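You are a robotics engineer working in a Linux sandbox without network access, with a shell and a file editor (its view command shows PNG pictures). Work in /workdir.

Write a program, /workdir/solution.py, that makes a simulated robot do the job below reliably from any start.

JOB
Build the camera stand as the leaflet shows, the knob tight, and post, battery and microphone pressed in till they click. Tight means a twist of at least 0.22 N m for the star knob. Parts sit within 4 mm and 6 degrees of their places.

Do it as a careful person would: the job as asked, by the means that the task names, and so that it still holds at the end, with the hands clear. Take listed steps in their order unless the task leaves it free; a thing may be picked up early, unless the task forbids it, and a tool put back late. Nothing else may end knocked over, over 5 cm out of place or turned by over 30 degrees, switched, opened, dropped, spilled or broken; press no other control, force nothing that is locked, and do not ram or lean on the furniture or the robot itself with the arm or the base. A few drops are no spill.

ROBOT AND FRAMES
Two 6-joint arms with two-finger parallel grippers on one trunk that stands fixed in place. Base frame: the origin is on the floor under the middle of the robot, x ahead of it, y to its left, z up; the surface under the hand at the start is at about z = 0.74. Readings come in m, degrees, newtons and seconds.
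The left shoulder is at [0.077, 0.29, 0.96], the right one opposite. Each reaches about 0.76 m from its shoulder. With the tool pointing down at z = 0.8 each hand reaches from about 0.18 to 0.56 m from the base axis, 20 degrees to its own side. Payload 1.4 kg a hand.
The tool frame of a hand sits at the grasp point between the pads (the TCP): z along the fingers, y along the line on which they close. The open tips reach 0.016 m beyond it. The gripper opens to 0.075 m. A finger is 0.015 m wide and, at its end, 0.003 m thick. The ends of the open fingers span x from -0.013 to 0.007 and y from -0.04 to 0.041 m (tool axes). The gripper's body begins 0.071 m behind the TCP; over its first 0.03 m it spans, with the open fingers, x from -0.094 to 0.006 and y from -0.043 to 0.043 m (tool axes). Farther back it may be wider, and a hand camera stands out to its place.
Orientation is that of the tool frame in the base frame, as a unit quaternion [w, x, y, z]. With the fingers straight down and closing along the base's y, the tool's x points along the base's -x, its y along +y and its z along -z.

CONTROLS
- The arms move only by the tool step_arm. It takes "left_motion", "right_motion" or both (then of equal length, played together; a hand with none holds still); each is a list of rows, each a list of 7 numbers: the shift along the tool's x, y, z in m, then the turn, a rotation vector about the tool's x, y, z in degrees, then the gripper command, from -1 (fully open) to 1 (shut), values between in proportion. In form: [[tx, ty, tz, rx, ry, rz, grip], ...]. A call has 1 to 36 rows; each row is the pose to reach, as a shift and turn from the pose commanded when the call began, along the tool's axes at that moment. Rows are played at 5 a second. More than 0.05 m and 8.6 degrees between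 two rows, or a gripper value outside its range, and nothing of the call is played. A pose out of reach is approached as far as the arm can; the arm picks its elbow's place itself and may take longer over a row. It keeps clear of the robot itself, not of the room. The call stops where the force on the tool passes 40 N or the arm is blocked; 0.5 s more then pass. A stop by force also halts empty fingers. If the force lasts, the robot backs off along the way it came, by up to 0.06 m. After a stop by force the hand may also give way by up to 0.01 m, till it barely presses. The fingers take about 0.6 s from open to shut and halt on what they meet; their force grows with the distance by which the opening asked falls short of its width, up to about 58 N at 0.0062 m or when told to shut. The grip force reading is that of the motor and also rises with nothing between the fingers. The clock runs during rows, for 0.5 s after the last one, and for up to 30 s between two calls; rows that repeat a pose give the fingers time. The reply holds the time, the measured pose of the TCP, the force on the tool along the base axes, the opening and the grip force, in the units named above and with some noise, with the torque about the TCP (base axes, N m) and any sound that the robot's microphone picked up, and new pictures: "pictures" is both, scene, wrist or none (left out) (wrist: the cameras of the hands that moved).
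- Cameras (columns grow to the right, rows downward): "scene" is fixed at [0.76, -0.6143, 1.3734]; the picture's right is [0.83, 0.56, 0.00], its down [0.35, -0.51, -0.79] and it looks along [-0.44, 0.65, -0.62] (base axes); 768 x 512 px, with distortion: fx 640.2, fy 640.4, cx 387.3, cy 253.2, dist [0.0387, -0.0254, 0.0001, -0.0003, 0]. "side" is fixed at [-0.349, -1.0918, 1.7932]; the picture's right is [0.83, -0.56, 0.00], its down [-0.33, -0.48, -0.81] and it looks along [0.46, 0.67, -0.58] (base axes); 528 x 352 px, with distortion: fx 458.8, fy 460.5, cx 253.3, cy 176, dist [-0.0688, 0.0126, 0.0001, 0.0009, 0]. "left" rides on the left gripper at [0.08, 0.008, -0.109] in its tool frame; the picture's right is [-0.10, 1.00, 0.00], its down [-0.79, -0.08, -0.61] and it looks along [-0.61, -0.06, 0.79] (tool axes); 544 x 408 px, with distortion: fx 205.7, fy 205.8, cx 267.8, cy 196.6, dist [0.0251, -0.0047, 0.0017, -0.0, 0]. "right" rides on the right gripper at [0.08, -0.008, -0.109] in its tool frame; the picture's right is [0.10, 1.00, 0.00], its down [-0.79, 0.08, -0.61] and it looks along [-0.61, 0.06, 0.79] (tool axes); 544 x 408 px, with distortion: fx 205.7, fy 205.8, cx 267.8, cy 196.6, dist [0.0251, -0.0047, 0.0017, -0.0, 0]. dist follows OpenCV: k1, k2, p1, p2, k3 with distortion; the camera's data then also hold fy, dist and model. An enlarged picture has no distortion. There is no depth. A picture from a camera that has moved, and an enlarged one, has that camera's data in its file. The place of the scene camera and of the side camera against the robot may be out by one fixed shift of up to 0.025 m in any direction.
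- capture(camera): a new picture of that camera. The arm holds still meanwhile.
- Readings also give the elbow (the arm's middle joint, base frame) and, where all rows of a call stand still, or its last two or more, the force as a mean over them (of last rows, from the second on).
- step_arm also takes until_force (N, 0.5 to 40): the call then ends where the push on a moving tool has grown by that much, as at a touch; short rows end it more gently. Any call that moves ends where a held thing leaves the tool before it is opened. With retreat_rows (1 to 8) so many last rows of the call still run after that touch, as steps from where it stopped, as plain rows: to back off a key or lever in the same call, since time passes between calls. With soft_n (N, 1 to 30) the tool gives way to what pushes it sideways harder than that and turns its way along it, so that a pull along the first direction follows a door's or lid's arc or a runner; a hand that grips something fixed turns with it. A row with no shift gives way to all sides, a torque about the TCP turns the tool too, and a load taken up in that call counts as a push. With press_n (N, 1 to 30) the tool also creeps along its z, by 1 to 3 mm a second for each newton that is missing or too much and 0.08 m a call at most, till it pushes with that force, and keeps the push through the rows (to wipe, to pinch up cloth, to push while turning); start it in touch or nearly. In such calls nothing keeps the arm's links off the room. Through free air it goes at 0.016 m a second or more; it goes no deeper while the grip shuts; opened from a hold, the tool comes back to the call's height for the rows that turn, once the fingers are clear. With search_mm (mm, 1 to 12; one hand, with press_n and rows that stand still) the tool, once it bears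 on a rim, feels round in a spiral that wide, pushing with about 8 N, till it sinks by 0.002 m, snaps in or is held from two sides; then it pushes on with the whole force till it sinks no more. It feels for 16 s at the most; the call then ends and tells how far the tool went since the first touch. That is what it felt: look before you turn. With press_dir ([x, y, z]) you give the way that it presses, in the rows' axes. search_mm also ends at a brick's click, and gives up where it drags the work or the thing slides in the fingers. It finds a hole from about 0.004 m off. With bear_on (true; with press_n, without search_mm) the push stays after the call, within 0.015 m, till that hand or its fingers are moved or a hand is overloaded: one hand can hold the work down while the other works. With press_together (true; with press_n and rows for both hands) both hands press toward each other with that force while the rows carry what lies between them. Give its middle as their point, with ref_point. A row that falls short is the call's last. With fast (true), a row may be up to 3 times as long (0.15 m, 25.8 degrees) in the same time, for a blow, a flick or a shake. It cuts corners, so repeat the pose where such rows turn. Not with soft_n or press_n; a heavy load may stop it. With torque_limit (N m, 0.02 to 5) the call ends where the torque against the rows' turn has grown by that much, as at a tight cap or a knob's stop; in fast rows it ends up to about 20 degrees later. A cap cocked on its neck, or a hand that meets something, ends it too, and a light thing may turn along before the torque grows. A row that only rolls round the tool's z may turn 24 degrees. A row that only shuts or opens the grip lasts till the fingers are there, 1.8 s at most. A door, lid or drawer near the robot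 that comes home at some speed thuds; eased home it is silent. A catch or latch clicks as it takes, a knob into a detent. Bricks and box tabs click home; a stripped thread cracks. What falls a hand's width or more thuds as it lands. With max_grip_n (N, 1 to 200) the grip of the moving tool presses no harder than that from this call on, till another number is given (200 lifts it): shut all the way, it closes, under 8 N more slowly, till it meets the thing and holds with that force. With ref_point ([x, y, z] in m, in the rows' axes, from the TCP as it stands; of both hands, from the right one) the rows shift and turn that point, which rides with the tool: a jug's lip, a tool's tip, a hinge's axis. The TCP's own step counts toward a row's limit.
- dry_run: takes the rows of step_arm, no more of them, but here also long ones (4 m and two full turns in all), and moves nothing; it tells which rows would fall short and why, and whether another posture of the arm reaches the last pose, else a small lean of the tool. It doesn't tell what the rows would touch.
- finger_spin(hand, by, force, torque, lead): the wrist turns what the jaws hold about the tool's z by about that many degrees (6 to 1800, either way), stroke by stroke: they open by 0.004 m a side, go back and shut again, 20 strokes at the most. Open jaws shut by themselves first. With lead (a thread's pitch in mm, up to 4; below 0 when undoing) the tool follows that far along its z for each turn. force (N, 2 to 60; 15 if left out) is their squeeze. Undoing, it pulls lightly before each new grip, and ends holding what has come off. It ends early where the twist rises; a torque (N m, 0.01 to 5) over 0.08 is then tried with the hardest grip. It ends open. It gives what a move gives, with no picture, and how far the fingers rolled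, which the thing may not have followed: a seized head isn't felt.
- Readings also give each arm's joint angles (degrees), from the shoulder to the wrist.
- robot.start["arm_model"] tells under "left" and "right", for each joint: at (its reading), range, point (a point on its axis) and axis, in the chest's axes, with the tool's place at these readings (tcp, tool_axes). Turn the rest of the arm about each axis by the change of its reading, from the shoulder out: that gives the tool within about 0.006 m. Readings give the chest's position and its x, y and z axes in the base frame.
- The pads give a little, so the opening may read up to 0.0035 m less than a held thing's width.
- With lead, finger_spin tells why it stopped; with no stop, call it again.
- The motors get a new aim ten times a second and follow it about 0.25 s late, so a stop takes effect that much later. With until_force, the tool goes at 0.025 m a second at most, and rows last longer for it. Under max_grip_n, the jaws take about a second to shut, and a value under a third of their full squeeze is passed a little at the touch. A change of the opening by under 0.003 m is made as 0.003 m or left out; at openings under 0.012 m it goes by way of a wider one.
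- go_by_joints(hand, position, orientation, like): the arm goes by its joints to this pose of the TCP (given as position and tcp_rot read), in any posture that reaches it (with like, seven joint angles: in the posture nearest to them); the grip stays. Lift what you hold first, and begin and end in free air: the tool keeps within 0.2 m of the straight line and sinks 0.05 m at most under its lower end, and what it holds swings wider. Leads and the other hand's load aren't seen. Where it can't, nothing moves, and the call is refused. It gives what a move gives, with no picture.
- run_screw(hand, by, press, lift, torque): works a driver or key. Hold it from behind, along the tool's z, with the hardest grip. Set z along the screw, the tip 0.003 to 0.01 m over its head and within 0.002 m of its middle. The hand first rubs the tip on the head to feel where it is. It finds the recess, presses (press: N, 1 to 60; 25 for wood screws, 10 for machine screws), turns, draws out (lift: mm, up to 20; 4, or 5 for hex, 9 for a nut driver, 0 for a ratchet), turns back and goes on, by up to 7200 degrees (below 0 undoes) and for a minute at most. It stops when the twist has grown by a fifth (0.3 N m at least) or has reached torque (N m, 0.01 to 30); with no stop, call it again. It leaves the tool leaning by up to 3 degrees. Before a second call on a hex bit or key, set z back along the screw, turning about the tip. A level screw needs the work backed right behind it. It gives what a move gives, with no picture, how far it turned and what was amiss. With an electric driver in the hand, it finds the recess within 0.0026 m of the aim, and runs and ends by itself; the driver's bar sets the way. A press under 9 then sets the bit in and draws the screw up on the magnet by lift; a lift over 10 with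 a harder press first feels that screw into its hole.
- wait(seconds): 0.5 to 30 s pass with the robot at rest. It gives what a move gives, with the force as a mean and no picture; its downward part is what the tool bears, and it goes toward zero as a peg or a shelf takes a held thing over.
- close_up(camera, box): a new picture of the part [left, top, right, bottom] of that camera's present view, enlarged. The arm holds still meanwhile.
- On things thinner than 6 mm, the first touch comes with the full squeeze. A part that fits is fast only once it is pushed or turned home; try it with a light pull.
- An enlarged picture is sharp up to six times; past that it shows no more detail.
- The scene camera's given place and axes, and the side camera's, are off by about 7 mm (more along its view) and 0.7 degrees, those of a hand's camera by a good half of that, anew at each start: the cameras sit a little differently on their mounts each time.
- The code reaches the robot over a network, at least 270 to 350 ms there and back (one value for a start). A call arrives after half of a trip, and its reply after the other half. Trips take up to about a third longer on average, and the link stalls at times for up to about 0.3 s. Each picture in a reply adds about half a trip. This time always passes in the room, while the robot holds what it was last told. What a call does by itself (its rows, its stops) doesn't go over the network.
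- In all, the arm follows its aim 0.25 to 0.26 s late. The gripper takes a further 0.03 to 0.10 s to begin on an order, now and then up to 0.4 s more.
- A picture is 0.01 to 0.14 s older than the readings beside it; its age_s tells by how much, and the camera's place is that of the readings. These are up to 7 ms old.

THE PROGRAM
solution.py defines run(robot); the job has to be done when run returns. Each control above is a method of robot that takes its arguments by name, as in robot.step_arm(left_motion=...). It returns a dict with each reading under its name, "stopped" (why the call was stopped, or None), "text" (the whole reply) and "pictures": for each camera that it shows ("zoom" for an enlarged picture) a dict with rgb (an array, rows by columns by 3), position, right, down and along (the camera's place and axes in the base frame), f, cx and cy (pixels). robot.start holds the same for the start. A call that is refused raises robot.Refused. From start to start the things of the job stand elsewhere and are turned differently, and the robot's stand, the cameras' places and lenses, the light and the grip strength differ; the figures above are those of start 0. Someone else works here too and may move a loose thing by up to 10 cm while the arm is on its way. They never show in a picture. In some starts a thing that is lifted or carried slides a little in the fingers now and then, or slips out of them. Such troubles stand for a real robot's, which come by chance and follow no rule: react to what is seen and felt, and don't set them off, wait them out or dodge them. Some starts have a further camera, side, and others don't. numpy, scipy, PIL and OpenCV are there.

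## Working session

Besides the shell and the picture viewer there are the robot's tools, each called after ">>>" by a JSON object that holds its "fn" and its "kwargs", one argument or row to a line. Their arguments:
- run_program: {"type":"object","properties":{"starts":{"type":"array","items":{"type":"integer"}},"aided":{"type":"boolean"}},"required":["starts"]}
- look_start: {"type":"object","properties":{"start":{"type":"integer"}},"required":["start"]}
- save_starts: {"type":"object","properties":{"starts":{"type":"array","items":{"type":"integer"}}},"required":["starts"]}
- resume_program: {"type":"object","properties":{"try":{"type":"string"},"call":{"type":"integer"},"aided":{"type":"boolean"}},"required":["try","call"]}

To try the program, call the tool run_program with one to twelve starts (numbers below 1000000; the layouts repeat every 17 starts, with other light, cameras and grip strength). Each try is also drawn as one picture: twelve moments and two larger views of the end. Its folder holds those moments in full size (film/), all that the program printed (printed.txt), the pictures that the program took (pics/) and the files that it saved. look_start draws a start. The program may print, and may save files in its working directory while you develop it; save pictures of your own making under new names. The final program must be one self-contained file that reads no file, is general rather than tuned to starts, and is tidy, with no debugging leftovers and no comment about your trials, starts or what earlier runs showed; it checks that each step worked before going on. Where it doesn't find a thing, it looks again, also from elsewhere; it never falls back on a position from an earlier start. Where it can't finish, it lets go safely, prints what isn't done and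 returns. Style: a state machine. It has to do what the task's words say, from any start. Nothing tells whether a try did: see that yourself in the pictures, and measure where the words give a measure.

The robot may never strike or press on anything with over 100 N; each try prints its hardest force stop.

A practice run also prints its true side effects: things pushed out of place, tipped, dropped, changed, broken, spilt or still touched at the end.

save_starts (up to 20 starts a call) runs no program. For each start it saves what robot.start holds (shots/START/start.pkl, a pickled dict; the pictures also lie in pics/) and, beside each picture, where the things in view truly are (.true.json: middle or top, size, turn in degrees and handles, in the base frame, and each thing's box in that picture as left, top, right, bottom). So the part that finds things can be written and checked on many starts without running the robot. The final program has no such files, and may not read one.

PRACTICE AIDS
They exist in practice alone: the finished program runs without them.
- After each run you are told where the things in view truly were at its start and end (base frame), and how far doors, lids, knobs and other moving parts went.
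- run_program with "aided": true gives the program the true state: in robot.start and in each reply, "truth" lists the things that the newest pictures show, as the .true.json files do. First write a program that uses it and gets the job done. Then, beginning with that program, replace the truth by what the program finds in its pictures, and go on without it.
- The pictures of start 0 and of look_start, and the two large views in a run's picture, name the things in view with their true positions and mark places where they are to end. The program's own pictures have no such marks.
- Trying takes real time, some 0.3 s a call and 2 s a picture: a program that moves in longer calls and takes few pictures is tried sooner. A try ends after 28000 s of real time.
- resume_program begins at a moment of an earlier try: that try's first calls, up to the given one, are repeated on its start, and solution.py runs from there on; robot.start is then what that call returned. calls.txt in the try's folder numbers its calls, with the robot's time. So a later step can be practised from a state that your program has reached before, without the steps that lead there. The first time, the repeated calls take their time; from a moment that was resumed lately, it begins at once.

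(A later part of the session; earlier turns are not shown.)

```bash
cd /workdir; sed -n 1081,1580p solution.py
```

```text
    def doubt(self, a, b):
        """The pose of b in a, and its covariance."""
        T, J = self.between(a, b)
        return T, J @ self.covariance @ J.T

    def observe(self, a, b, measured, covariance, extra=np.zeros(6)):
        """Takes in a measurement of b in a: the pose `measured`, moved on by the twist `extra`."""
        before, step = dict(self.value), np.zeros(len(self.covariance))
        for _ in range(3):
            T, J = self.between(a, b)
            gain = np.linalg.solve(J @ self.covariance @ J.T + covariance, J @ self.covariance).T
            step = gain @ (untwist(inv(T) @ measured) + extra + J @ step)
            for name, value in before.items():
                change = step[self.slot[name]]
                self.value[name] = value + change if name in SIDE else value @ twist(change)
        keep = np.eye(len(step)) - gain @ J
        self.covariance = keep @ self.covariance @ keep.T + gain @ covariance @ gain.T

    def transform(self, name, rows):
        F = np.eye(len(self.covariance))
        F[self.slot[name]] = rows
        self.covariance = F @ self.covariance @ F.T
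        self.sightings = []

    def attach(self, name, parent):
        """Hands a frame over to another parent, leaving it where it is."""
        self.value[name], J = self.between(parent, name)
        self.parent[name] = parent
        self.transform(name, J)

    def relabel(self, name, symmetry):
        """Takes an equivalent pose of a symmetric part as its pose."""
        self.value[name] = self.value[name] @ symmetry
        self.transform(name, adjoint(inv(symmetry)) @ np.eye(len(self.covariance))[self.slot[name]])

    def root(self, name):
        """The hand that carries this part, or the lowest part of the pile that it belongs to."""
        while name not in SIDE and self.parent[name] is not None:
            name = self.parent[name]
        return name


# ------------------------------------------------------------------- sight

SIDE_MOUNTS = {side: pose(Rotation.from_matrix([[0.097 * s, -0.7871, -0.6091], [0.9953, 0.0767 * s, 0.0594 * s],
                                                [0, -0.612, 0.7909]]).as_matrix(), (0.08, -0.008 * s, -0.109))
               for side, s in SIDE.items()}
ON_TABLE = spread(300, 300, 0.3, 0.1, 0.1, 30)
FADING = {"scene": spread(0.08, 0.08, 0.16, 0, 0, 0), "side": spread(2, 2, 4, 0, 0, 0)}
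FAIR_SCORE, SURE_SCORE, NEARBY = 0.46, 0.62, 0.16
MARK_CONTRAST, SURE_MARK = 0.47, 1.0
WORK_AREA = np.array([(x, y, TABLE) for x in np.arange(0.2, 0.8, 0.06) for y in np.arange(-0.42, 0.5, 0.06)])


def along_link(a, b):
    z = unit(b - a)
    x = unit(np.cross(z, (0.1, 1, 0.01)))
    return pose(np.array([x, np.cross(z, x), z]).T, a)


class Sight:
    """Keeps the belief true to the pictures: follows the parts that are known and seeks the others."""

    def __init__(self, robot, belief, openings):
        self.robot, self.belief, self.openings = robot, belief, openings
        self.lenses, self.whites, self.frames = {}, {}, {}
        self.marks = {name: 0.0 for name, part in PARTS.items() if part.mark is not None}
        for camera, picture in robot.start["pictures"].items():
            view = self.lenses[camera] = View(picture)
            if camera in SIDE:
                self.frames[camera] = camera + " eye"
                belief.put(camera + " eye", camera, SIDE_MOUNTS[camera], spread(3.5, 3.5, 6, 0.4, 0.4, 0.4))
            else:
                self.frames[camera] = camera
                belief.put(camera, None, view.stated_pose, spread(14, 14, 18, 0.6, 0.6, 0.6))

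    def known(self):
        return [name for name in PARTS if name in self.belief]

    def snap(self, camera, points=None, border=0.02):
        """A new picture: the whole view, or enlarged round these points. None if they are out of view."""
        if points is None:
            return self.develop(camera, self.robot.capture(camera=camera)["pictures"][camera], True)
        lens = self.lenses[camera]
        placed = apply(inv(self.belief.where(self.frames[camera])), points)
        placed = placed[(placed[:, 2] > 0.03) & lens.inside(lens.project(placed), -20)]
        if not len(placed):
            return None
        pixels, margin = lens.project(placed), lens.f * border / np.median(placed[:, 2])
        low, high = pixels.min(0) - margin, pixels.max(0) + margin
        half = lens.size / 2 * np.clip(((high - low) / lens.size).max(), 1 / 6, 0.95)
        middle = np.clip((low + high) / 2, half, lens.size - half)
        box = [int(round(v)) for v in np.r_[middle - half, middle + half]]
        return self.develop(camera, self.robot.close_up(camera=camera, box=box)["pictures"]["zoom"], False)

    def develop(self, camera, picture, whole):
        view = View(picture)
        view.camera, view.frame = camera, self.frames[camera]
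        if camera in FADING:
            self.belief.loosen(camera, FADING[camera])
        if whole or camera not in self.whites:
            points = apply(inv(self.belief.where(view.frame)), WORK_AREA[np.abs(WORK_AREA[:, 0] - 0.44) < 0.2])
            seen = Match(view, None, self.blockers(view.frame)).unblocked(points)
            colours = view.at(view.colours, view.project(points[seen]))
            if len(colours) > 15:
                colours = colours[np.argsort(colours.sum(1))]
                self.whites[camera] = np.median(colours[len(colours) // 2:len(colours) * 9 // 10], 0)
        view.white = self.whites.get(camera, np.percentile(view.colours[::8, ::8], 75, (0, 1)))
        return view

    def blockers(self, frame, but=None):
        """Whatever may stand before a thing: its shape, the camera's pose in it, and a margin."""
        belief, things = self.belief, []
        for side in SIDE:
            tool, mounting = belief.where(side), belief.mounting(side)
            things += [(FINGERS[s], tool @ shift(y=s * self.openings[side] / 2), 1.5 * MM) for s in (-1, 1)]
            things.append((HAND, tool, 4 * MM))
            if frame != side + " eye":
                joints = apply(mounting, chain(side, belief.joints[side])[1])
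                stalk = apply(tool, [(-0.015, 0, -0.113), (0.09, 0, -0.115)])
                things += [(shape, along_link(a, b), 0.0) for shape, a, b in (
                    (LINK, joints[1], joints[2]), (LINK, joints[2], joints[3]), (WRIST, joints[3], joints[4]),
                    (STALK, *stalk))]
        things += [(PARTS[name].shape, belief.where(name), 0.8 * MM) for name in self.known() if name != but]
        eye = belief.where(frame)
        return [(shape, inv(T) @ eye, margin) for shape, T, margin in things]

    def matcher(self, view, name):
        part = PARTS[name]
        return Match(view, part.shape, self.blockers(view.frame, name), part.tint, part.accent)

    def take_in(self, view, name, fit):
        sighting = view.frame, name, fit.pose, fit.covariance(), fit.covariance() @ fit.pull
        self.belief.observe(*sighting)
        if fit.score > SURE_SCORE:
            self.belief.sightings.append(sighting)

    def calibrate(self, view):
        """Places a hand's camera on its hand by the open fingers."""
        expected, covariance = self.belief.doubt(view.frame, view.camera)
        fit = Match(view, OPEN_FINGERS).locate(expected, covariance)
        if fit is None or fit.score < 0.5:
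            return False
        fit.information = np.linalg.inv(np.linalg.inv(fit.information) + spread(0.25, 0.15, 0.3, 0.4, 0.4, 0.4))
        fit.pull = np.zeros(6)
        self.take_in(view, view.camera, fit)
        return True

    def slack(self, name):
        """What may have shifted unseen, and how: a held part between the pads, or the foot of a pile on the table."""
        root = self.belief.root(name)
        if root in SIDE:
            A = adjoint(self.belief.between(name, root)[0])
            return name, A @ spread(4, 0.1, 4, 0.3, 6, 0.3) @ A.T
        T = self.belief.where(root)
        return root, about(T, apply(T, PARTS[root].shape.centre), spread(5, 5, 0.05, 0.05, 0.05, 4))

    def follow(self, view, name, widen=1.0):
        """Looks for a part where it is believed to be, and failing that, within its slack.

        True if it is there, False if it should be in sight but is not, None if the picture cannot tell.
        """
        match = self.matcher(view, name)
        expected, covariance = self.belief.doubt(view.frame, name)
        match.samples(expected)
        if match.in_sight < 28:
            return None
        well_seen = match.in_sight > (0.25 if self.belief.parent[name] == view.camera else 0.5) * match.possible
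        covariance = 2 * covariance + spread(*SETTLED)
        fit = match.locate(expected, covariance)
        good = self.credible(match, fit, 0.42)
        if widen and not (good and fit.score > 0.52 and fit.surprise < 3.2):
            loose, slack = self.slack(name)
            A = widen * adjoint(self.belief.between(name, loose)[0])
            wide = match.locate(expected, covariance + A @ slack @ A.T)
            if (self.credible(match, wide, 0.5) and wide.share_seen > 0.25
                    and (not good or fit.surprise > 3.2 or wide.score > fit.score + 0.12)):
                self.belief.reconsider(loose, widen ** 2 * slack)
                fit, good = wide, True
        if not good:
            return False if well_seen else None
        self.belief.loosen(name, spread(*SETTLED))
        self.take_in(view, name, fit)
        return True

    def misses(self, view, name):
        """Whether a part should be in plain sight in a picture, and does not show there."""
        match = self.matcher(view, name)
        expected, covariance = self.belief.doubt(view.frame, name)
        match.samples(expected)
        return (match.in_sight > 0.6 * match.possible
                and not self.credible(match, match.locate(expected, 2 * covariance + spread(*SETTLED)), 0.35))

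    @staticmethod
    def credible(match, fit, least):
        return (fit is not None and fit.count >= 25 and fit.score > least + 4 / fit.count and fit.surprise < 5
                and (match.tint_share(fit.pose) > 0.35 or match.shows_accent(fit.pose)))

    def read_mark(self, camera, name):
        """Tells the marked face of a part from the plain one opposite, and turns the belief round if need be."""
        part = PARTS[name]
        view = self.in_sight(camera, name) > 0.3 and self.snap(camera, self.corners(name))
        if not (view and self.follow(view, name)):
            return
        reverse = part.flip if len(part.likenesses) > len(part.turns) else part.turns[1]
        middle, width, height = part.mark
        face = middle + list(product(np.linspace(-1, 1, 15), np.linspace(-1, 1, 9))) @ np.array([width, height])
        match, T = self.matcher(view, name), self.belief.between(view.frame, name)[0]
        for sign, S in ((1, T), (-1, T @ reverse)):
            points = apply(S, face)
            facing = -unit(points.mean(0)) @ S[:3, :3] @ unit(np.cross(width, height))
            pixels = view.project(points[match.unblocked(points)])
            if facing > 0.25 and len(pixels) > 0.6 * len(face) and np.ptp(pixels, axis=0).min() > 14:
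                low, high = np.percentile(view.at(view.colours, pixels).mean(1), (8, 92))
                self.marks[name] += sign * facing * np.clip((high - low - MARK_CONTRAST) / 0.25, -1, 1)
        if self.marks[name] < 0:
            self.belief.relabel(name, reverse)
            self.marks[name] *= -1

    def corners(self, name):
        return apply(self.belief.where(name), PARTS[name].shape.corners)

    def in_sight(self, camera, name):
        """The share of a part's edges that a camera can see now."""
        frame = self.frames[camera]
        match = Match(self.lenses[camera], PARTS[name].shape, self.blockers(frame, name))
        match.samples(self.belief.between(frame, name)[0])
        return match.in_sight / match.possible

    def look(self, camera, names, points=None, border=0.02, widen=1.0):
        """Takes an enlarged picture of some points (or of the first part) and follows the parts in it."""
        if self.in_sight(camera, names[0]) < 0.12:
            return dict.fromkeys(names)
        view = self.snap(camera, self.corners(names[0]) if points is None else points, border)
        return {name: view and self.follow(view, name, widen) for name in names if name in self.belief}

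    def confirm(self, name, cameras, enough=1, **options):
        """Looks at a part with one camera after another, till enough of them have seen it; answers as follow does."""
        results = []
        for camera in cameras:
            if camera in self.frames and results.count(True) < enough:
                results.append(self.look(camera, [name], **options)[name])
        return True if True in results else False if False in results else None

    def overview(self, camera):
        """A whole picture, with the largest known parts followed in it."""
        view = self.snap(camera)
        for name in ("plate", "block"):
            if name in self.belief:
                self.follow(view, name)
        return view

    def seek(self, view, name, fallen=False, near=None, strict=False):
        """Seeks a part in a whole picture, and makes sure of it in an enlarged one and with other cameras.

        It lies as it was laid out, or (fallen) in any pose, and perhaps on the plate or leaning on something.
        """
        part, belief, guesses = PARTS[name], self.belief, []
        for floor in [0.0] + [PLATE_TOP] * (fallen and name in STEPS and "plate" in belief):
            guesses += self.guesses(view, name, fallen, near, floor)
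        guesses += [T @ pose(rz(np.pi)) for T in guesses if name not in STEPS]
        tries, best = self.ranked(view, name, guesses, fallen), None
        for fit, T in tries[:2 + (len(tries) > 2 and tries[2][0] is not None)]:
            if best is None or (fit and best[1].score < SURE_SCORE):
                close = self.snap(view.camera, apply(T, part.shape.corners), 0.035)
                fit, T = self.ranked(close, name, [T], fallen)[0] if close else (None, T)
                if fit and fallen:
                    fit, T = self.ranked(close, name, [T] + part.tumbled(T), fallen)[0]
                if fit and fit.score > (best[1].score if best else FAIR_SCORE):
                    best = close, fit, T
        if best is None:
            return False
        before, verdicts, score = belief.snapshot(), [], best[1].score
        self.adopt(name, *best, fallen)
        for camera in self.frames:
            if camera != view.camera and True not in verdicts:
                verdicts.append(self.look(camera, [name], border=0.03, widen=0)[name])
        score += 0.2 - 0.08 * verdicts.count(False) if True in verdicts else -0.15 * verdicts.count(False)
        if score < (SURE_SCORE if strict else FAIR_SCORE):
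            belief.restore(before)
        return name in belief

    def ranked(self, view, name, guesses, fallen):
        """For each guess its fit (None if that is not credible) and its bettered resting pose; the best first."""
        eye, fits = self.belief.where(view.frame), [self.judge(view, name, T, fallen) for T in guesses]
        tries = [(fit, PARTS[name].laid(T, eye @ fit.pose) if fit else T) for fit, T in zip(fits, guesses)]
        return sorted(tries, key=lambda t: -t[0].score if t[0] else 0)

    def guesses(self, view, name, fallen, near, floor):
        """The likeliest resting poses of a part in a picture, on the table or on the plate's top; the best first."""
        part, eye = PARTS[name], self.belief.where(view.frame)
        flat, results = Overhead(view, eye, self.blockers(view.frame, name), floor), []
        allowed = np.ones(flat.open.shape, bool) if near is None else np.linalg.norm(flat.GRID - near, axis=2) < NEARBY
        if floor:
            allowed &= (np.abs(apply(inv(self.belief.where("plate")), flat.GRID)[..., :2]) < (0.11, 0.08)).all(2)
        for rest in part.rests if fallen else part.rests[:1]:
            merits, yaws = flat.merits(part, rest)
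            merits[~allowed] = 0
            for _ in range(4):
                v, u = np.unravel_index(merits.argmax(), merits.shape)
                results.append((merits[v, u], pose(rz(yaws[v, u]), flat.GRID[v, u] + floor * Z) @ rest))
                cv2.circle(merits, (int(u), int(v)), 7, 0, -1)
        results.sort(key=lambda r: -r[0])
        results = [T for merit, T in results if merit > max(0.6 * results[0][0], 0.1)]
        if fallen and near is not None and name in self.belief.lost:
            T = part.dropped(self.belief.where(name), TABLE + floor)
            if np.any(allowed & (np.linalg.norm(flat.GRID - near, axis=2) < flat.CELL)):
                results.insert(0, T)
        return [T for T in results if self.free(name, T, 0.3 if fallen else 0.1)][:4 + fallen]

    def free(self, name, T, overlap):
        """Whether a part could be there without more than this share of it running through another."""
        points = apply(T, PARTS[name].shape.inner)
        return all((PARTS[thing].shape.distance(apply(inv(self.belief.where(thing)), points)) < -MM).mean() < overlap
                   for thing in self.known() if thing != name and self.belief.root(thing) != name)

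    def judge(self, view, name, T, fallen):
        """Fits a part round a guessed resting pose; gives the fit if it is credible."""
        match, eye = self.matcher(view, name), self.belief.where(view.frame)
        leeway = spread(7, 7, 4, 7, 7, 10) if fallen else spread(4, 4, 0.3, 0.3, 0.3, 6)
        covariance = (about(T, apply(T, PARTS[name].shape.centre), leeway)
                      + adjoint(inv(T)) @ self.belief.doubt(view.frame, None)[1] @ adjoint(inv(T)).T)
        fit = match.locate(inv(eye) @ T, covariance)
        good = (self.credible(match, fit, 0.4) and fit.share_seen > 0.45
                and (match.accent is None or match.shows_accent(fit.pose)))
        return fit if good else None

    def adopt(self, name, view, fit, T, fallen):
        """Takes a part as resting about as T says, and seen as the fit says."""
        covariance = ON_TABLE + fallen * spread(0, 0, 4, 7, 7, 0)
        self.belief.put(name, None, T, about(T, apply(T, PARTS[name].shape.centre), covariance))
        self.take_in(view, name, fit)
        if name in self.marks:
            self.marks[name] = 0.0


# ---------------------------------------------------------------- planning

PERCHES = {side: [joints_for(side, downward((x, -y * s, z), heading * DEG * s, tilt * DEG))
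                  for x, y, z, heading, tilt in ((0.29, 0.25, 1.03, 15, 30), (0.27, 0.22, 1.15, 15, 42),
                                                 (0.27, 0.32, 1.04, 12, 28), (0.28, 0.33, 1.18, 0, 48))]
           for side, s in SIDE.items()}
SPARE_OPENING, BACK_OFF, LIFT, HOVER = 15 * MM, 40 * MM, 14 * MM, 9 * MM
REGRASP_COST, LAST_RESORT, TIGHT, INLAND = 3.0, 20.0, 0.36, 0.08
KNOB_GRIP, KNOB_OPENING = np.array([0, 0, 20 * MM]), 52 * MM
DETOURS = ((0.09, 0.02, 0), (0, 0, 0.08), (0.14, 0.07, 0), (0.22, 0.14, 0), (0.03, 0.08, 0), (0.28, 0.2, 0))
GRIP_DEPTHS = ((3 * MM, 0.0), (8 * MM, 0.15), (11.5 * MM, 0.45), (14.5 * MM, 1.0))


def other(side):
    return "left" if side == "right" else "right"


def finger_points(opening):
    """Balls that fill both fingers, in the tool's frame."""
    one = FINGER_BALLS + [0, opening / 2, 0, 0]
    return np.vstack([one, one * [1, -1, 1, 1]])


def placed_balls(T, balls):
    return np.c_[apply(T, balls[:, :3]), balls[:, 3]]


def link_balls(joints):
    """Balls along the forearm and the wrist."""
    forearm = joints[2] + np.linspace(0, 1, 8)[:, None] * (joints[3] - joints[2])
    link = unit(joints[4] - joints[3])
    outward = unit(np.cross(link, np.cross(joints[2] - joints[1], joints[3] - joints[2])))
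    return np.c_[np.vstack([forearm, (joints[3] + joints[4]) / 2, joints[4] + 0.05 * outward]), np.full(10, 0.036)]


def upper_arm_balls(joints):
    return np.c_[joints[1] + np.linspace(0, 1, 6)[:, None] * (joints[2] - joints[1]), np.full(6, 0.045)]


def arm_balls(belief, side, q):
    """Balls that roughly fill an arm with open fingers."""
    T, joints, _ = chain(side, q + belief.joint_error(side, q))
    T, joints = belief.mounting(side) @ T, apply(belief.mounting(side), joints)
    hand = placed_balls(T, np.vstack([HAND_BALLS, finger_points(FULL_OPENING)[::9]]))
    return np.vstack([hand, link_balls(joints), upper_arm_balls(joints)])


def gap_between(a, b):
    return (np.linalg.norm(a[:, None, :3] - b[:, :3], axis=2) - a[:, 3:] - b[:, 3]).min()


def beyond(fence, points):
    """How far each point lies outside a convex outline on the table."""
    return (points[:, :2] @ fence[:, :2].T + fence[:, 2]).max(1)


def shortened(path, toward):
    """A path's postures after the first, with the corners cut as far as the straight ways have room."""
    path = [a + (b - a) * share for a, b in zip(path, path[1:]) for share in (0, 1 / 3, 2 / 3)] + path[-1:]
    short, at = [], 0
    while at < len(path) - 1:
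        at = next(j for j in range(len(path) - 1, at, -1) if j == at + 1 or toward(path[at], path[j]) is path[j])
        short.append(path[at])
    return short


def route_length(side, a, b):
    A, B = tool_pose(side, a), tool_pose(side, b)
    return norm(A[:3, 3] - B[:3, 3]) + 0.12 * norm(b - a)


class Ground:
    """The part of the table that is known to be free of other things: where the kit lay, and what was seen bare."""

    def __init__(self):
        self.corners, self.bare = np.zeros((0, 2)), np.zeros(Overhead.GRID.shape[:2], np.uint8)
        self.note_parts([])

    def cells(self, points):
        cells = np.round((points[:, :2] - Overhead.GRID[0, 0, :2]) / Overhead.CELL).astype(np.int32)
        return np.clip(cells, 0, np.array(self.bare.shape[::-1], np.int32) - 1)

    def note_parts(self, footprints):
        for points in footprints:
            outline = cv2.convexHull(self.cells(points))
            cv2.fillConvexPoly(self.bare, outline, 1)
            cv2.polylines(self.bare, [outline], True, 1, 9)
        self.corners = np.vstack([self.corners] + [points[:, :2] for points in footprints])
        self.near_edge, far = self.corners[:, 0].min(initial=0.4), self.corners[:, 0].max(initial=0.45)
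        before_robot = [(x, y) for x in (0.0, min(0.5, far - 0.14)) for y in (-0.38, 0.38)]
        self.fence = ConvexHull(np.vstack([self.corners, before_robot])).equations
        self.left_limit = max(0.42, self.corners[:, 1].max(initial=0) + 0.08)

    def free(self):
        """The cells that are bare, but for specks, and well away from all that is not."""
        return cv2.erode(cv2.dilate(self.bare, np.ones((7, 7))), np.ones((13, 13)))

    def carries(self, points, free):
        u, v = self.cells(points).T
        return points[:, 0].min() > self.near_edge and beyond(self.fence, points).max() < 0 and free[v, u].all()


class Room:
    """What one arm, with whatever it holds, has to keep clear of.

    Beyond the ground that the kit was laid out on, the arm stays above a slope, for other things stand there.
    """

    def __init__(self, belief, ground, side, seated=(), mate=None):
        self.side, self.mounting = side, belief.mounting(side)
        self.error = belief.joint_error(side, belief.joints[side])
        self.poses = {name: belief.where(name) for name in PARTS if name in belief and belief.root(name) != side}
        for name in seated:
            self.poses[name] = self.seat(name)
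        self.things = {name: (PARTS[name].shape, inv(T), apply(T, PARTS[name].shape.middle))
                       for name, T in self.poses.items()}
        self.mate = arm_balls(belief, other(side), belief.joints[other(side)] if mate is None else mate)
        self.fence, self.wall, self.edge = ground.fence, ground.left_limit, ground.near_edge

    def seat(self, name):
        return self.poses[PARTS[name].host] @ PARTS[name].seat

    def joints(self, T):
        return joints_for(self.side, inv(self.mounting) @ T) - self.error

    def tool(self, q):
        return self.mounting @ tool_pose(self.side, q + self.error)

    def strain(self, T):
        """How awkward these tool poses are; infinite out of reach."""
        q = self.joints(T)
        room, tilt = joint_room(q), np.arccos(np.clip(-T[..., 2, 2], -1, 1))
        cost = (0.35 * (tilt / (30 * DEG)) ** 2 + (np.maximum(14 * DEG - room, 0) / (12 * DEG)) ** 2
                + 0.15 * (q[..., 5] / (90 * DEG)) ** 2 + (np.maximum(q[..., 0] - 50 * DEG, 0) / (11 * DEG)) ** 2)
        return np.where(room > 2 * DEG, cost, np.inf)

    def gap_to_things(self, balls, skip=()):
        gap = 0.05
        for name, (shape, back, middle) in self.things.items():
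            near = np.linalg.norm(balls[:, :3] - middle, axis=1) - balls[:, 3] < shape.radius + gap
            if name not in skip and near.any():
                gap = min(gap, (shape.distance(apply(back, balls[near, :3])) - balls[near, 3]).min())
        return gap

    def gaps(self, q, opening, load=None, skip=()):
        """The free space round the arm and its load (points in the tool's frame): to things, and to the table."""
        T, joints, _ = chain(self.side, q + self.error)
        T, joints = self.mounting @ T, apply(self.mounting, joints)
        hand = np.vstack([finger_points(opening), HAND_BALLS + [0, 0, 0, 3 * MM]]
                         + ([] if load is None else [np.c_[load, np.zeros(len(load))]]))
        hand = placed_balls(T, hand)
        balls = np.vstack([hand, link_balls(joints)])
        _, y, z, radius = balls.T
        slope = (0.04 + 0.45 * (z - TABLE) - radius - beyond(self.fence, balls)).min()
        trunk = np.minimum(np.maximum(hand[:, 0] - 0.16, hand[:, 2] - 0.92),
                           np.hypot(hand[:, 0] - 0.05, hand[:, 1]) - 0.06) - hand[:, 3]
        arms = gap_between(np.vstack([balls[radius > 8 * MM], balls[::7]]), self.mate)
        if load is not None:
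            arms = min(arms, gap_between(hand[-len(load)::3], upper_arm_balls(joints)))
        bounds = min(slope - 0.02, self.wall - (y + radius).max(), trunk.min(), arms - 0.035)
        return min(self.gap_to_things(balls, skip), bounds + 0.03 if bounds > 0 else bounds), (z - radius).min() - TABLE

    def close_quarters(self, name, tool, width, opening, rise, least=0.0):
```

```bash
cd /workdir; sed -n 1581,2060p solution.py
```

```text
        """The drawback of taking or leaving a part with this tool pose; infinite if something is in the way."""
        worst = 0.0
        for T, apart in ((tool, opening), (tool, width), (shift(z=rise) @ tool, width),
                         (tool @ shift(z=-BACK_OFF / 2), opening), (tool @ shift(z=-BACK_OFF), opening),
                         (shift(z=rise / 2) @ tool, width))[:5 + (rise > 2 * LIFT)]:
            q = self.joints(T)
            if joint_room(q) < 1.5 * DEG:
                return np.inf
            things, table = self.gaps(q, apart, None, [name])
            if things < least + MM or table < least:
                return np.inf
            worst = max(worst, 0.8 * (1 - things / (7 * MM)), 0.3 * (1 - table / (3 * MM)))
        return worst

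    def way_out(self, T, opening):
        """The tool pose backed off along the fingers till the hand is in the clear, as far as it reaches."""
        best = T
        for back in np.arange(0.02, 0.141, 0.01):
            q = self.joints(T @ shift(z=-back))
            things, table = self.gaps(q, opening) if joint_room(q) > 1.5 * DEG else (0, 0)
            if things < MM:
                break
            best = T @ shift(z=-back)
            if back > BACK_OFF and things > 0.025 and table > 0.045:
                break
        return best

    def route(self, start, goal, opening, load=None, ease=1.0, effort=60, inland=False):
        """Postures that lead from one to another, or None; ease scales the room to spare.

        Trees of paths grow from both ends till they meet, and the path is then cut short.
        Inland, the load stays low and well over the table, or no nearer to its edge than at the ends.
        """
        side = self.side
        ends = [(self.tool(q), *self.gaps(q, opening, load)) for q in (start, goal)]
        middle = load.mean(0) if inland else np.zeros(3)
        brink = min([self.edge + INLAND] + [apply(E, middle)[0] - 0.015 for E, _, _ in ends]) if inland else -np.inf

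        def roomy(q):
            T, (things, table) = self.tool(q), self.gaps(q, opening, load)
            away = [norm(T[:3, 3] - E[:3, 3]) + 0.03 * angle_of(inv(E) @ T) for E, _, _ in ends]
            return (apply(T, middle)[0] > brink and (not inland or apply(T, middle)[2] < TABLE + 0.3)
                    and things >= min([0.025 * ease] + [gap - 1.5 * MM + 0.15 * ease * max(d - 0.03, 0)
                                                        for (_, gap, _), d in zip(ends, away)])
                    and table >= min([0.09 * ease] + [gap - 1.5 * MM + 0.35 * ease * d
                                                      for (_, _, gap), d in zip(ends, away)]))

        def toward(a, b):
            """The last posture with room on the straight way from a to b."""
            count, last = int(route_length(side, a, b) / 0.016) + 1, a
            for k in range(1, count + 1):
                if not roomy(a + (b - a) * k / count):
                    return last
                last = a + (b - a) * k / count
            return b

        def nearest(tree, q):
            return min(tree, key=lambda path: norm((path[-1] - q) * [3, 3, 2.5, 1.2, 1, 0.6]))

        def extend(tree, path, target):
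            q = toward(path[-1], target)
            if q is not path[-1]:
                tree.append(path + [q])
                return tree[-1]

        if toward(start, goal) is goal:
            return [goal]
        trees, dice = [[[start]], [[goal]]], np.random.default_rng(effort)
        promise = [[min(gap, 0.04)] for _, gap, _ in ends]
        for k in range(effort):
            near, far = trees[k % 2], trees[1 - k % 2]
            at = 0 if k < 2 * len(DETOURS) else int(np.argmax(promise[k % 2]))
            promise[k % 2][at] -= MM
            grown = extend(near, near[at], self.detour(self.tool(near[at][-1]), k // 2, dice, middle, brink))
            met = grown and extend(far, nearest(far, grown[-1]), grown[-1])
            if met and met[-1] is grown[-1]:
                return shortened(grown + met[-2::-1] if k % 2 == 0 else met + grown[-2::-1], toward)
            for tree, merits in zip(trees, promise):
                merits += [min(self.gaps(path[-1], opening, load)[0], 0.04) for path in tree[len(merits):]]
        return None

    def detour(self, T, k, dice, middle, brink):
        """The k-th posture to try as a waypoint from a tool pose: above and behind it first, then at random."""
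        inward = unit((shoulder(self.side) - T[:3, 3]) * [1, 1, 0])
        for attempt in range(30):
            if k < len(DETOURS):
                up, near, back = np.array(DETOURS[k]) * 0.85 ** attempt
                S = shift(*(up * Z + near * inward)) @ T @ shift(z=-back)
            else:
                size = dice.choice([0.06, 0.15])
                S = shift(*dice.normal(size / 2 * Z, size)) @ T @ pose(rot(dice.normal(0, 3 * size, 3)))
            q = self.joints(shift(max(brink + 0.025 - apply(S, middle)[0], 0)) @ S)
            if joint_room(q) > 2 * DEG:
                return q
        return PERCHES[self.side][0]

    def viewpoints(self, target, opening, turned, normal):
        """Postures from which the hand's camera sees a point well, and a face with this normal; the best first."""
        heading = np.arctan2(*(target - shoulder(self.side))[1::-1])
        sight, poses, costs = np.array([-0.3, 0, 0.954]), [], []
        for turn, tilt, distance in product(np.radians([-70, -35, 0, 35, 70]), np.radians([-12, 3, 18, 33, 48]),
                                            (0.24, 0.31, 0.39, 0.47)):
            T = downward(target, heading + turn, tilt)
            poses.append(T @ shift(*-(SIDE_MOUNTS[self.side][:3, 3] + distance * sight)))
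            facing = -normal @ T[:3, :3] @ sight
            costs.append(7 * distance - 2.5 * facing + 1.2 * abs(turn - turned) if facing > 0.4 else np.inf)
        poses = np.array(poses)
        costs = np.array(costs) + self.strain(poses)
        for k in np.argsort(costs)[:np.isfinite(costs).sum()]:
            q = self.joints(poses[k])
            things, table = self.gaps(q, opening)
            if things > 0.03 and table > 0.1:
                yield q


class Grasps:
    """All the ways to hold a part: tool poses in its frame, with the width between the pads and a drawback."""

    PAD = np.array([(x, 0, z) for x in range(-6, 7, 3) for z in range(0, 16, 3)]) * MM

    def __init__(self, part):
        self.part, found = part, []
        for (place, line, width, cost), sign, (depth, drawback) in product(part.grips, (-1, 1), GRIP_DEPTHS):
            y = sign * line
            for pitch in np.arange(48) * 7.5 * DEG:
                z = rot(y * pitch) @ -Z
                x = np.cross(y, z)
                G = pose(np.array([x, y, z]).T, place - depth * z + (12 * MM - depth) / 3 * x)
                if (any((rest @ S @ G)[2, 2] < -0.2 for rest in part.rests for S in part.likenesses[:8])
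                        and self.fits(G, width)):
                    total = cost + drawback + self.snugness(G, width)
                    found += [np.r_[(S @ G).ravel(), width, total] for S in part.likenesses]
        found = np.array(found)
        found = found[np.unique(np.round(found[:, :16], 4) + 0.0, axis=0, return_index=True)[1]]
        self.poses, self.widths, self.costs = found[:, :16].reshape(-1, 4, 4), found[:, 16], found[:, 17]
        self.steepest = 0.6 if len(part.turns) > 12 else 0.2

    def gap(self, G, balls):
        return (self.part.shape.distance(apply(G, balls[:, :3])) - balls[:, 3]).min()

    def fits(self, G, width):
        """Whether the hand has room round the part itself."""
        return self.gap(G, np.vstack([finger_points(width + 2 * MM), HAND_BALLS + [0, 0, 0, 2 * MM]])) > -MM

    def snugness(self, G, width):
        """The drawback of fingers that come close to another piece of the part, or of pads that barely bear."""
        wide = self.gap(G, finger_points(width + SPARE_OPENING))
        shut = self.gap(G @ shift(-3 * MM, 0, 3 * MM), finger_points(width + 2 * MM))
        return 0.4 * max(3 - wide / MM, 0) + 0.8 * max(-shut / MM, 0) + 4 * max(0.25 - self.purchase(G, width), 0)

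    def purchase(self, G, width):
        """The share of the pads that bears on the part."""
        pads = (apply(G, self.PAD + sign * (width / 2 - 3.4 * MM) * Y) for sign in (-1, 1))
        return min((self.part.shape.distance(pad) < 0).mean() for pad in pads)

    def add(self, G, width, cost):
        self.poses = np.concatenate([self.poses, [G]])
        self.widths, self.costs = np.append(self.widths, width), np.append(self.costs, cost)

    def suit(self, T):
        """Which of them come from above and keep the hand off the floor, for the part at this pose."""
        tools = T @ self.poses
        tips = np.array([(7, 0, 15, 1), (-5, 0, 15, 1), (-17, 0, 0, 1)]) * [MM, MM, MM, 1]
        slope = np.abs(tools[:, 2, 1])
        lowest = (tools[:, 2] @ tips.T).min(1) - slope * (self.widths / 2 + 5 * MM)
        floor = max(TABLE, apply(T, self.part.shape.corners)[:, 2].min() - MM)
        body = (tools[:, 2, :3] @ HAND_BALLS[:, :3].T - HAND_BALLS[:, 3]).min(1) + tools[:, 2, 3]
        return ((tools[:, 2, 2] < -0.2) & (slope < self.steepest) & (lowest > floor + 0.8 * MM)
                & (body > TABLE + 3 * MM))


class Plan:
    """One carry of a part: by which hand, how held, and where to (a likeness of its seat, or a spot on the table).

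    A small part may be taken askew by a turn about the upright; it comes round as the fingers close.
    """

    def __init__(self, side, grasp, width, cost, skew, likeness, spot):
        self.side, self.grasp, self.width, self.cost, self.skew = side, grasp, width, cost, skew
        self.likeness, self.spot = likeness, spot

    def pick(self, here):
        return askew(here @ self.grasp, self.skew)

    def opening(self, here):
        return opening_for(self.width, here @ self.grasp, self.skew)


def askew(tools, skew):
    turned = tools.copy()
    turned[..., :3, :3] = rz(skew) @ tools[..., :3, :3]
    return turned


def opening_for(width, tool, skew=0.0):
    """How wide to come at a part; less so where one finger is nearer to the table than the other."""
    spare = SPARE_OPENING if abs(tool[2, 1]) < 0.2 else SPARE_OPENING / 2
    return min(width / np.cos(skew) + spare + 0.02 * abs(np.tan(skew)), FULL_OPENING)


class Planner:
    """Chooses hands and grasps, with stops on the table where one grasp cannot serve from pick to seat."""

    def __init__(self, belief):
        self.belief = belief
        self.ground, self.grasps, self.failed = Ground(), {}, []

    def room(self, side, seated=(), alone=False):
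        """The room for an arm; alone, the other arm is taken to be as far out of the way as it goes."""
        return Room(self.belief, self.ground, side, seated, PERCHES[other(side)][-1] if alone else None)

    def lift_for(self, name):
        """How far a part has to rise to come well free of what it stands in."""
        parent = self.belief.parent[name]
        return LIFT + (0 if parent is None or parent in SIDE else 50 * MM if parent == "block" else PARTS[name].clear)

    def spots(self, name, rest, rooms):
        """Poses on free, known table for a part in this resting pose, each with a drawback for close neighbours."""
        part, free = PARTS[name], self.ground.free()
        skin = apply(rest, part.skin[::len(part.skin) // 40 + 1])
        places = [np.array([x, y, TABLE]) for x in np.arange(0.25, 0.6, 0.03) for y in np.arange(-0.33, 0.34, 0.035)]
        places = [p for p in places if self.ground.carries(p + 0.025 * np.array([X, -X, Y, -Y]), free)]
        tries = [pose(rz(yaw), place) for place in places for yaw in np.arange(0, part.period(rest) - 0.01, 15 * DEG)]
        found = []
        for k in np.random.default_rng(0).permutation(len(tries)):
            points = apply(tries[k], skin)
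            if self.ground.carries(points, free):
                gap = min(room.gap_to_things(np.c_[points, np.zeros(len(points))], [name]) for room in rooms)
                if gap > 0.012:
                    found.append((tries[k] @ rest, max(0.0, 1 - gap / 0.04)))
            if len(found) == 260:
                break
        return found

    def plan(self, name, held=None, seated=(), early=False):
        """The next carry of a part that lies somewhere or is held (as by that plan); None if there is no way.

        With `seated`, it plans as if those parts were mounted. With `early` as well, the part is first
        taken to a spot now, from where it can be mounted then.
        """
        if name not in self.grasps:
            self.grasps[name] = Grasps(PARTS[name])
        plan = self.cheapest(name, held, seated, early)
        if plan is None and held is None and early == bool(seated) and self.improvise(name):
            plan = self.cheapest(name, held, seated, early)
        return plan

    def cheapest(self, name, held, seated, early):
        search, rests = Search(self, name, held, seated, early), list(PARTS[name].rests)
        for _ in range(6):
            best = search.best()
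            while rests and (best is None or best[0] > (LAST_RESORT if search.spots else REGRASP_COST + 2)):
                search.add_spots(rests.pop(0))
                best = search.best()
            if best is None or (seated and not early) or self.passable(name, best[1]):
                break
            search.discourage(best[1])
            best = None

    def skews(self, name):
        """The turns by which a part may be taken askew; it has to be small and to lie free."""
        part = PARTS[name]
        if part.shape.radius > 0.06 or self.belief.parent[name] is not None:
            return np.zeros(1)
        return np.radians([0, -10, 10, -20, 20] + [-35, 35] * (len(part.turns) > 12))

    def improvise(self, name):
        """Adds grasps, drawn at random near the usual ones, that reach a hemmed-in part; True if there are any."""
        grasps, here, added = self.grasps[name], self.belief.where(name), 0
        dice, usual = np.random.default_rng(len(grasps.poses)), np.flatnonzero(grasps.suit(here))
        rooms = [self.room(side, (), True) for side in SIDE]
        for k in dice.choice(usual, 12000 * bool(len(usual))):
            room, skew, width = rooms[dice.integers(2)], dice.choice(self.skews(name)), grasps.widths[k]
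            x, z, pitch = dice.uniform([-9 * MM, -9 * MM, -4 * DEG], [9 * MM, 0, 4 * DEG])
            G = grasps.poses[k] @ pose(ry(pitch), (x, 0, z))
            tool, opening = askew(here @ G, skew), opening_for(width, here @ G, skew)
            if added < 25 and np.isfinite(room.strain(tool)):
                loss = 1 - grasps.purchase(G, width) / max(grasps.purchase(grasps.poses[k], width), 0.2)
                if (loss < 0.4 and np.isfinite(room.close_quarters(name, tool, width, opening, self.lift_for(name)))
                        and grasps.fits(G, width)):
                    grasps.add(G, width, grasps.costs[k] + 0.5 + 2 * max(loss, 0))
                    added += 1
        return added > 0

    def stations(self, name, plan, room):
        """The tool's poses on a carry: before the pick, after the lift, above the goal, and at the goal."""
        here = self.belief.where(name)
        pick = plan.pick(here)
        goal = (room.seat(name) @ plan.likeness if plan.spot is None else plan.spot) @ plan.grasp
        above = shift(z=PARTS[name].clear + HOVER if plan.spot is None else LIFT) @ goal
        if self.belief.parent[name] in SIDE:
            return pick, pick, above, goal
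        return room.way_out(pick, plan.opening(here)), shift(z=self.lift_for(name)) @ pick, above, goal

    def stroke(self):
        """The hand and the tool poses, in the knob's upright frame, of the longest clockwise stroke round the knob."""
        centre, best = self.belief.where("knob")[:3, 3], (0, None, None)
        for side, tilt in product(SIDE, np.radians([0, 12, 22, 32, 42])):
            room, run = self.room(side, (), True), []
            ahead = np.arctan2(*(centre - shoulder(side))[1::-1])
            for heading in ahead + np.radians(np.arange(110, -111, -10)):
                grasp = downward(KNOB_GRIP, heading, tilt) @ shift(2 * MM, 0, -5 * MM)
                q = room.joints(shift(*centre) @ grasp)
                fine = joint_room(q) > 7 * DEG and room.gaps(q, KNOB_OPENING, None, ["knob"])[0] > 6 * MM
                run = run + [grasp] if fine else []
                if min(len(run), 17) - 8 * tilt > best[0]:
                    best = (min(len(run), 17) - 8 * tilt, side, run)
        return best[1:]

    def passable(self, name, plan):
        """Whether there are ways to the part and with it to its goal."""
        room = self.room(plan.side, (), True)
        before, lifted, above, _ = room.joints(np.array(self.stations(name, plan, room)))
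        if self.belief.parent[name] not in SIDE:
            opening = plan.opening(self.belief.where(name))
            if room.route(PERCHES[plan.side][0], before, opening, None, TIGHT, 120) is None:
                return False
            del room.things[name]
        load = apply(inv(plan.grasp), PARTS[name].skin)
        way = room.route(lifted, above, plan.width, load, TIGHT, 120)
        return way is not None


class Search:
    """The cheapest chain of carries. Costs start from reach alone; close quarters are checked on the best chain."""

    def __init__(self, planner, name, held, seated, early):
        belief, part, grasps = planner.belief, PARTS[name], planner.grasps[name]
        self.planner, self.name, self.early, self.here = planner, name, early, belief.where(name)
        self.later = {side: planner.room(side, seated, True) for side in SIDE}
        self.now = {side: planner.room(side, (), True) for side in SIDE} if early else self.later
        self.holder = belief.parent[name] if belief.parent[name] in SIDE else None
        pickable = grasps.suit(self.here) & (self.holder is None)
        useful = np.flatnonzero(np.any([pickable] + [grasps.suit(shift(z=TABLE) @ rest) for rest in part.rests], 0))
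        self.sides, self.useful = np.repeat(list(SIDE), len(useful)), np.tile(useful, 2)
        self.poses, self.widths, self.costs = (a[self.useful] for a in (grasps.poses, grasps.widths, grasps.costs))
        pickable = pickable[self.useful]
        if self.holder:
            self.poses = np.concatenate([self.poses, [belief.between(name, self.holder)[0]]])
            self.sides, self.widths, self.costs, pickable = map(
                np.append, (self.sides, self.widths, self.costs, pickable), (held.side, held.width, held.cost, False))
        self.skews = planner.skews(name)
        self.goals = self.later["left"].seat(name) @ np.array(part.goals)
        self.picking = np.full((len(self.poses), len(self.skews)), np.inf)
        self.seating = np.full((len(self.poses), len(self.goals)), np.inf)
        for side, room in self.later.items():
            mine = (self.sides == side) & pickable
            tools = self.here @ self.poses[mine]
            costs = self.costs[mine] + 4 * np.maximum(np.abs(tools[:, 2, 1]) - 0.1, 0)
            for tool in (T for taken, hand, T in planner.failed if (taken, hand) == (name, side)):
                costs = costs + 3 * (np.abs(tools - tool) < [0.2, 0.2, 0.2, 0.02]).all((1, 2))
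            for j, skew in enumerate(self.skews):
                self.picking[mine, j] = 0.6 * room.strain(askew(tools, skew)) + costs + 4 * abs(skew)
            mine = self.sides == side
            tools = self.goals @ self.poses[mine, None]
            self.seating[mine] = (0.8 * (room.strain(tools) + room.strain(shift(z=part.clear + HOVER) @ tools))
                                  + LAST_RESORT * (self.costs[mine, None] >= 3))
        self.spots, self.resting, self.checked = [], np.zeros((len(self.poses), 0), np.float32), set()
        if self.holder:
            self.picking[-1, 0] = 0.0
            self.checked.add(("pick", len(self.poses) - 1, 0))

    def add_spots(self, rest):
        spots = self.planner.spots(self.name, rest, {self.now["left"], self.later["left"]})
        suits = self.planner.grasps[self.name].suit(shift(z=TABLE) @ rest)[self.useful]
        suits &= np.abs((rest @ self.poses)[:len(suits), 2, 1]) < 0.55
        if self.holder:
            suits = np.append(suits, (rest @ self.poses[-1])[2, 2] < -0.2)
        resting = np.full((len(self.poses), len(spots)), np.inf, np.float32)
        for side, room in self.later.items():
            mine = (self.sides == side) & suits
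            sloping = 4 * np.maximum(np.abs((rest @ self.poses[mine])[:, 2, 1]) - 0.1, 0)
            for j, (T, drawback) in enumerate(spots):
                resting[mine, j] = 0.6 * room.strain(T @ self.poses[mine]) + drawback / 2 + sloping
        self.spots += [T for T, _ in spots]
        self.resting = np.hstack([self.resting, resting])

    def discourage(self, plan):
        """Makes the grasps like that of a plan dearer, or (for a part in the hand) its goal."""
        if not self.holder:
            alike = np.abs(self.poses - plan.grasp)[:, :3, :3].max((1, 2)) < 0.3
            self.picking[alike & (self.sides == plan.side)] += 1.5
        elif plan.spot is None:
            self.seating[-1, np.argmin(self.seating[-1])] += 4
        else:
            self.resting[-1, [norm(T[:3, 3] - plan.spot[:3, 3]) < 0.06 for T in self.spots]] += 4

    def check(self, table, key, rooms, tool, rise, skew=0.0):
        """Adds the cost of close quarters to an entry, once; True if that changed little."""
        if key in self.checked:
            return True
        self.checked.add(key)
        side, width = self.sides[key[1]], self.widths[key[1]]
        opening, tool = opening_for(width, tool, skew), askew(tool, skew)
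        least = -MM if self.holder and key[1] == len(self.poses) - 1 else 0.0
        added = max(room[side].close_quarters(self.name, tool, width, opening, rise, least) for room in rooms)
        table[key[1:]] += added
        return added < 0.05

    def best(self):
        """The cost of the cheapest chain and its first carry."""
        part, lift = PARTS[self.name], self.planner.lift_for(self.name)
        live = np.flatnonzero(np.isfinite(self.resting).any(1))
        for _ in range(1500):
            picking, direct = self.picking.min(1), self.seating.min(1)
            onward, stopping, from_spot = direct, [np.full(len(direct), np.inf)], []
            while len(live) and len(from_spot) < 3 and not (from_spot and (picking + onward).min() < LAST_RESORT):
                totals = self.resting[live] + (self.costs + onward)[live, None].astype(np.float32)
                from_spot.append((totals.min(0), live[totals.argmin(0)]))
                stopping.append(stopping[0].copy())
                stopping[-1][live] = (self.resting[live] + from_spot[-1][0]).min(1) + REGRASP_COST
                onward = np.minimum(direct, stopping[-1])
            costs = picking + (stopping[-1] if self.early else onward)
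            k = first = int(np.argmin(costs))
            if not np.isfinite(costs[k]):
                return None
            s = int(np.argmin(self.picking[k]))
            sound = self.check(self.picking, ("pick", k, s), [self.now], self.here @ self.poses[k], lift, self.skews[s])
            stops, level = [], len(from_spot)
            while stopping[level][k] < direct[k] or (self.early and not stops):
                level -= 1
                j = int(np.argmin(self.resting[k] + from_spot[level][0]))
                stops.append(self.spots[j])
                for k in (k, from_spot[level][1][j]):
                    sound &= self.check(self.resting, ("rest", k, j), [self.now, self.later][:1 + self.early],
                                        self.spots[j] @ self.poses[k], LIFT)
            g = int(np.argmin(self.seating[k]))
            sound &= self.check(self.seating, ("seat", k, g), [self.later],
                                self.goals[g] @ self.poses[k], part.clear + HOVER)
            if sound:
                return costs[first], Plan(str(self.sides[first]), self.poses[first], self.widths[first],
                                          self.costs[first], self.skews[s],
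                                          *((None, stops[0]) if stops else (part.goals[g], None)))
        return None


# ------------------------------------------------------------------- hands

STIFFNESS = np.array([80.0, 80.0, 80.0, 10.0, 10.0, 10.0])
FRICTION = np.radians([0.2, 0.55, 0.3, 0.4, 0.35, 0.35])
RELUCTANCE = np.array([0.65, 1.8, 1.0, 0.35, 0.5, 0.8])
ROW_SHIFT, ROW_TURN, MOST_LEAD = 0.044, 7.5 * DEG, 10 * DEG
FEELING_FORCE = 2.2


class Mishap(Exception):
    """A move that did not go as planned."""


class Stop(Mishap):
    """A move that the robot ended early."""


def read_joints(reply, side):
    """The joint readings, made finer by the reading of the tool's position."""
    q = np.radians(np.delete(reply[side + "_joint angles"], 2))
    J = jacobian(side, q)[:3]
    miss = reply[side + "_position"] - tool_pose(side, q)[:3, 3]
    return q + J.T @ np.linalg.solve(J @ J.T + 0.02 * np.eye(3), miss)


def timed(side, path, pace):
    """A path's postures at each row, at a share of the full speed and easing in and out."""
    fine = [path[0]]
    for q in path[1:]:
        count = int(route_length(side, fine[-1], q) / 0.012) + 1
        fine += list(fine[-1] + (q - fine[-1]) * np.arange(1, count + 1)[:, None] / count)
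    tools = [tool_pose(side, q) for q in fine]
    way = np.cumsum([0] + [max(norm(B[:3, 3] - A[:3, 3]) / ROW_SHIFT, angle_of(inv(A) @ B) / ROW_TURN, 1e-6)
                           for A, B in zip(tools, tools[1:])]) / pace
    count = int(np.ceil(way[-1])) + 2
    speeds = np.minimum(np.minimum(np.arange(count) + 1, count - np.arange(count)) / 3, 1)
    marks = np.cumsum(speeds) / speeds.sum() * way[-1]
    return np.array([np.interp(marks, way, joint) for joint in np.transpose(fine)]).T


def dying_sway(side, q, count):
    """Rows of a sway of each joint by more than its friction, in the directions that move the tool least."""
    sways = FRICTION * list(product([1], *[(1, -1)] * 5))
```

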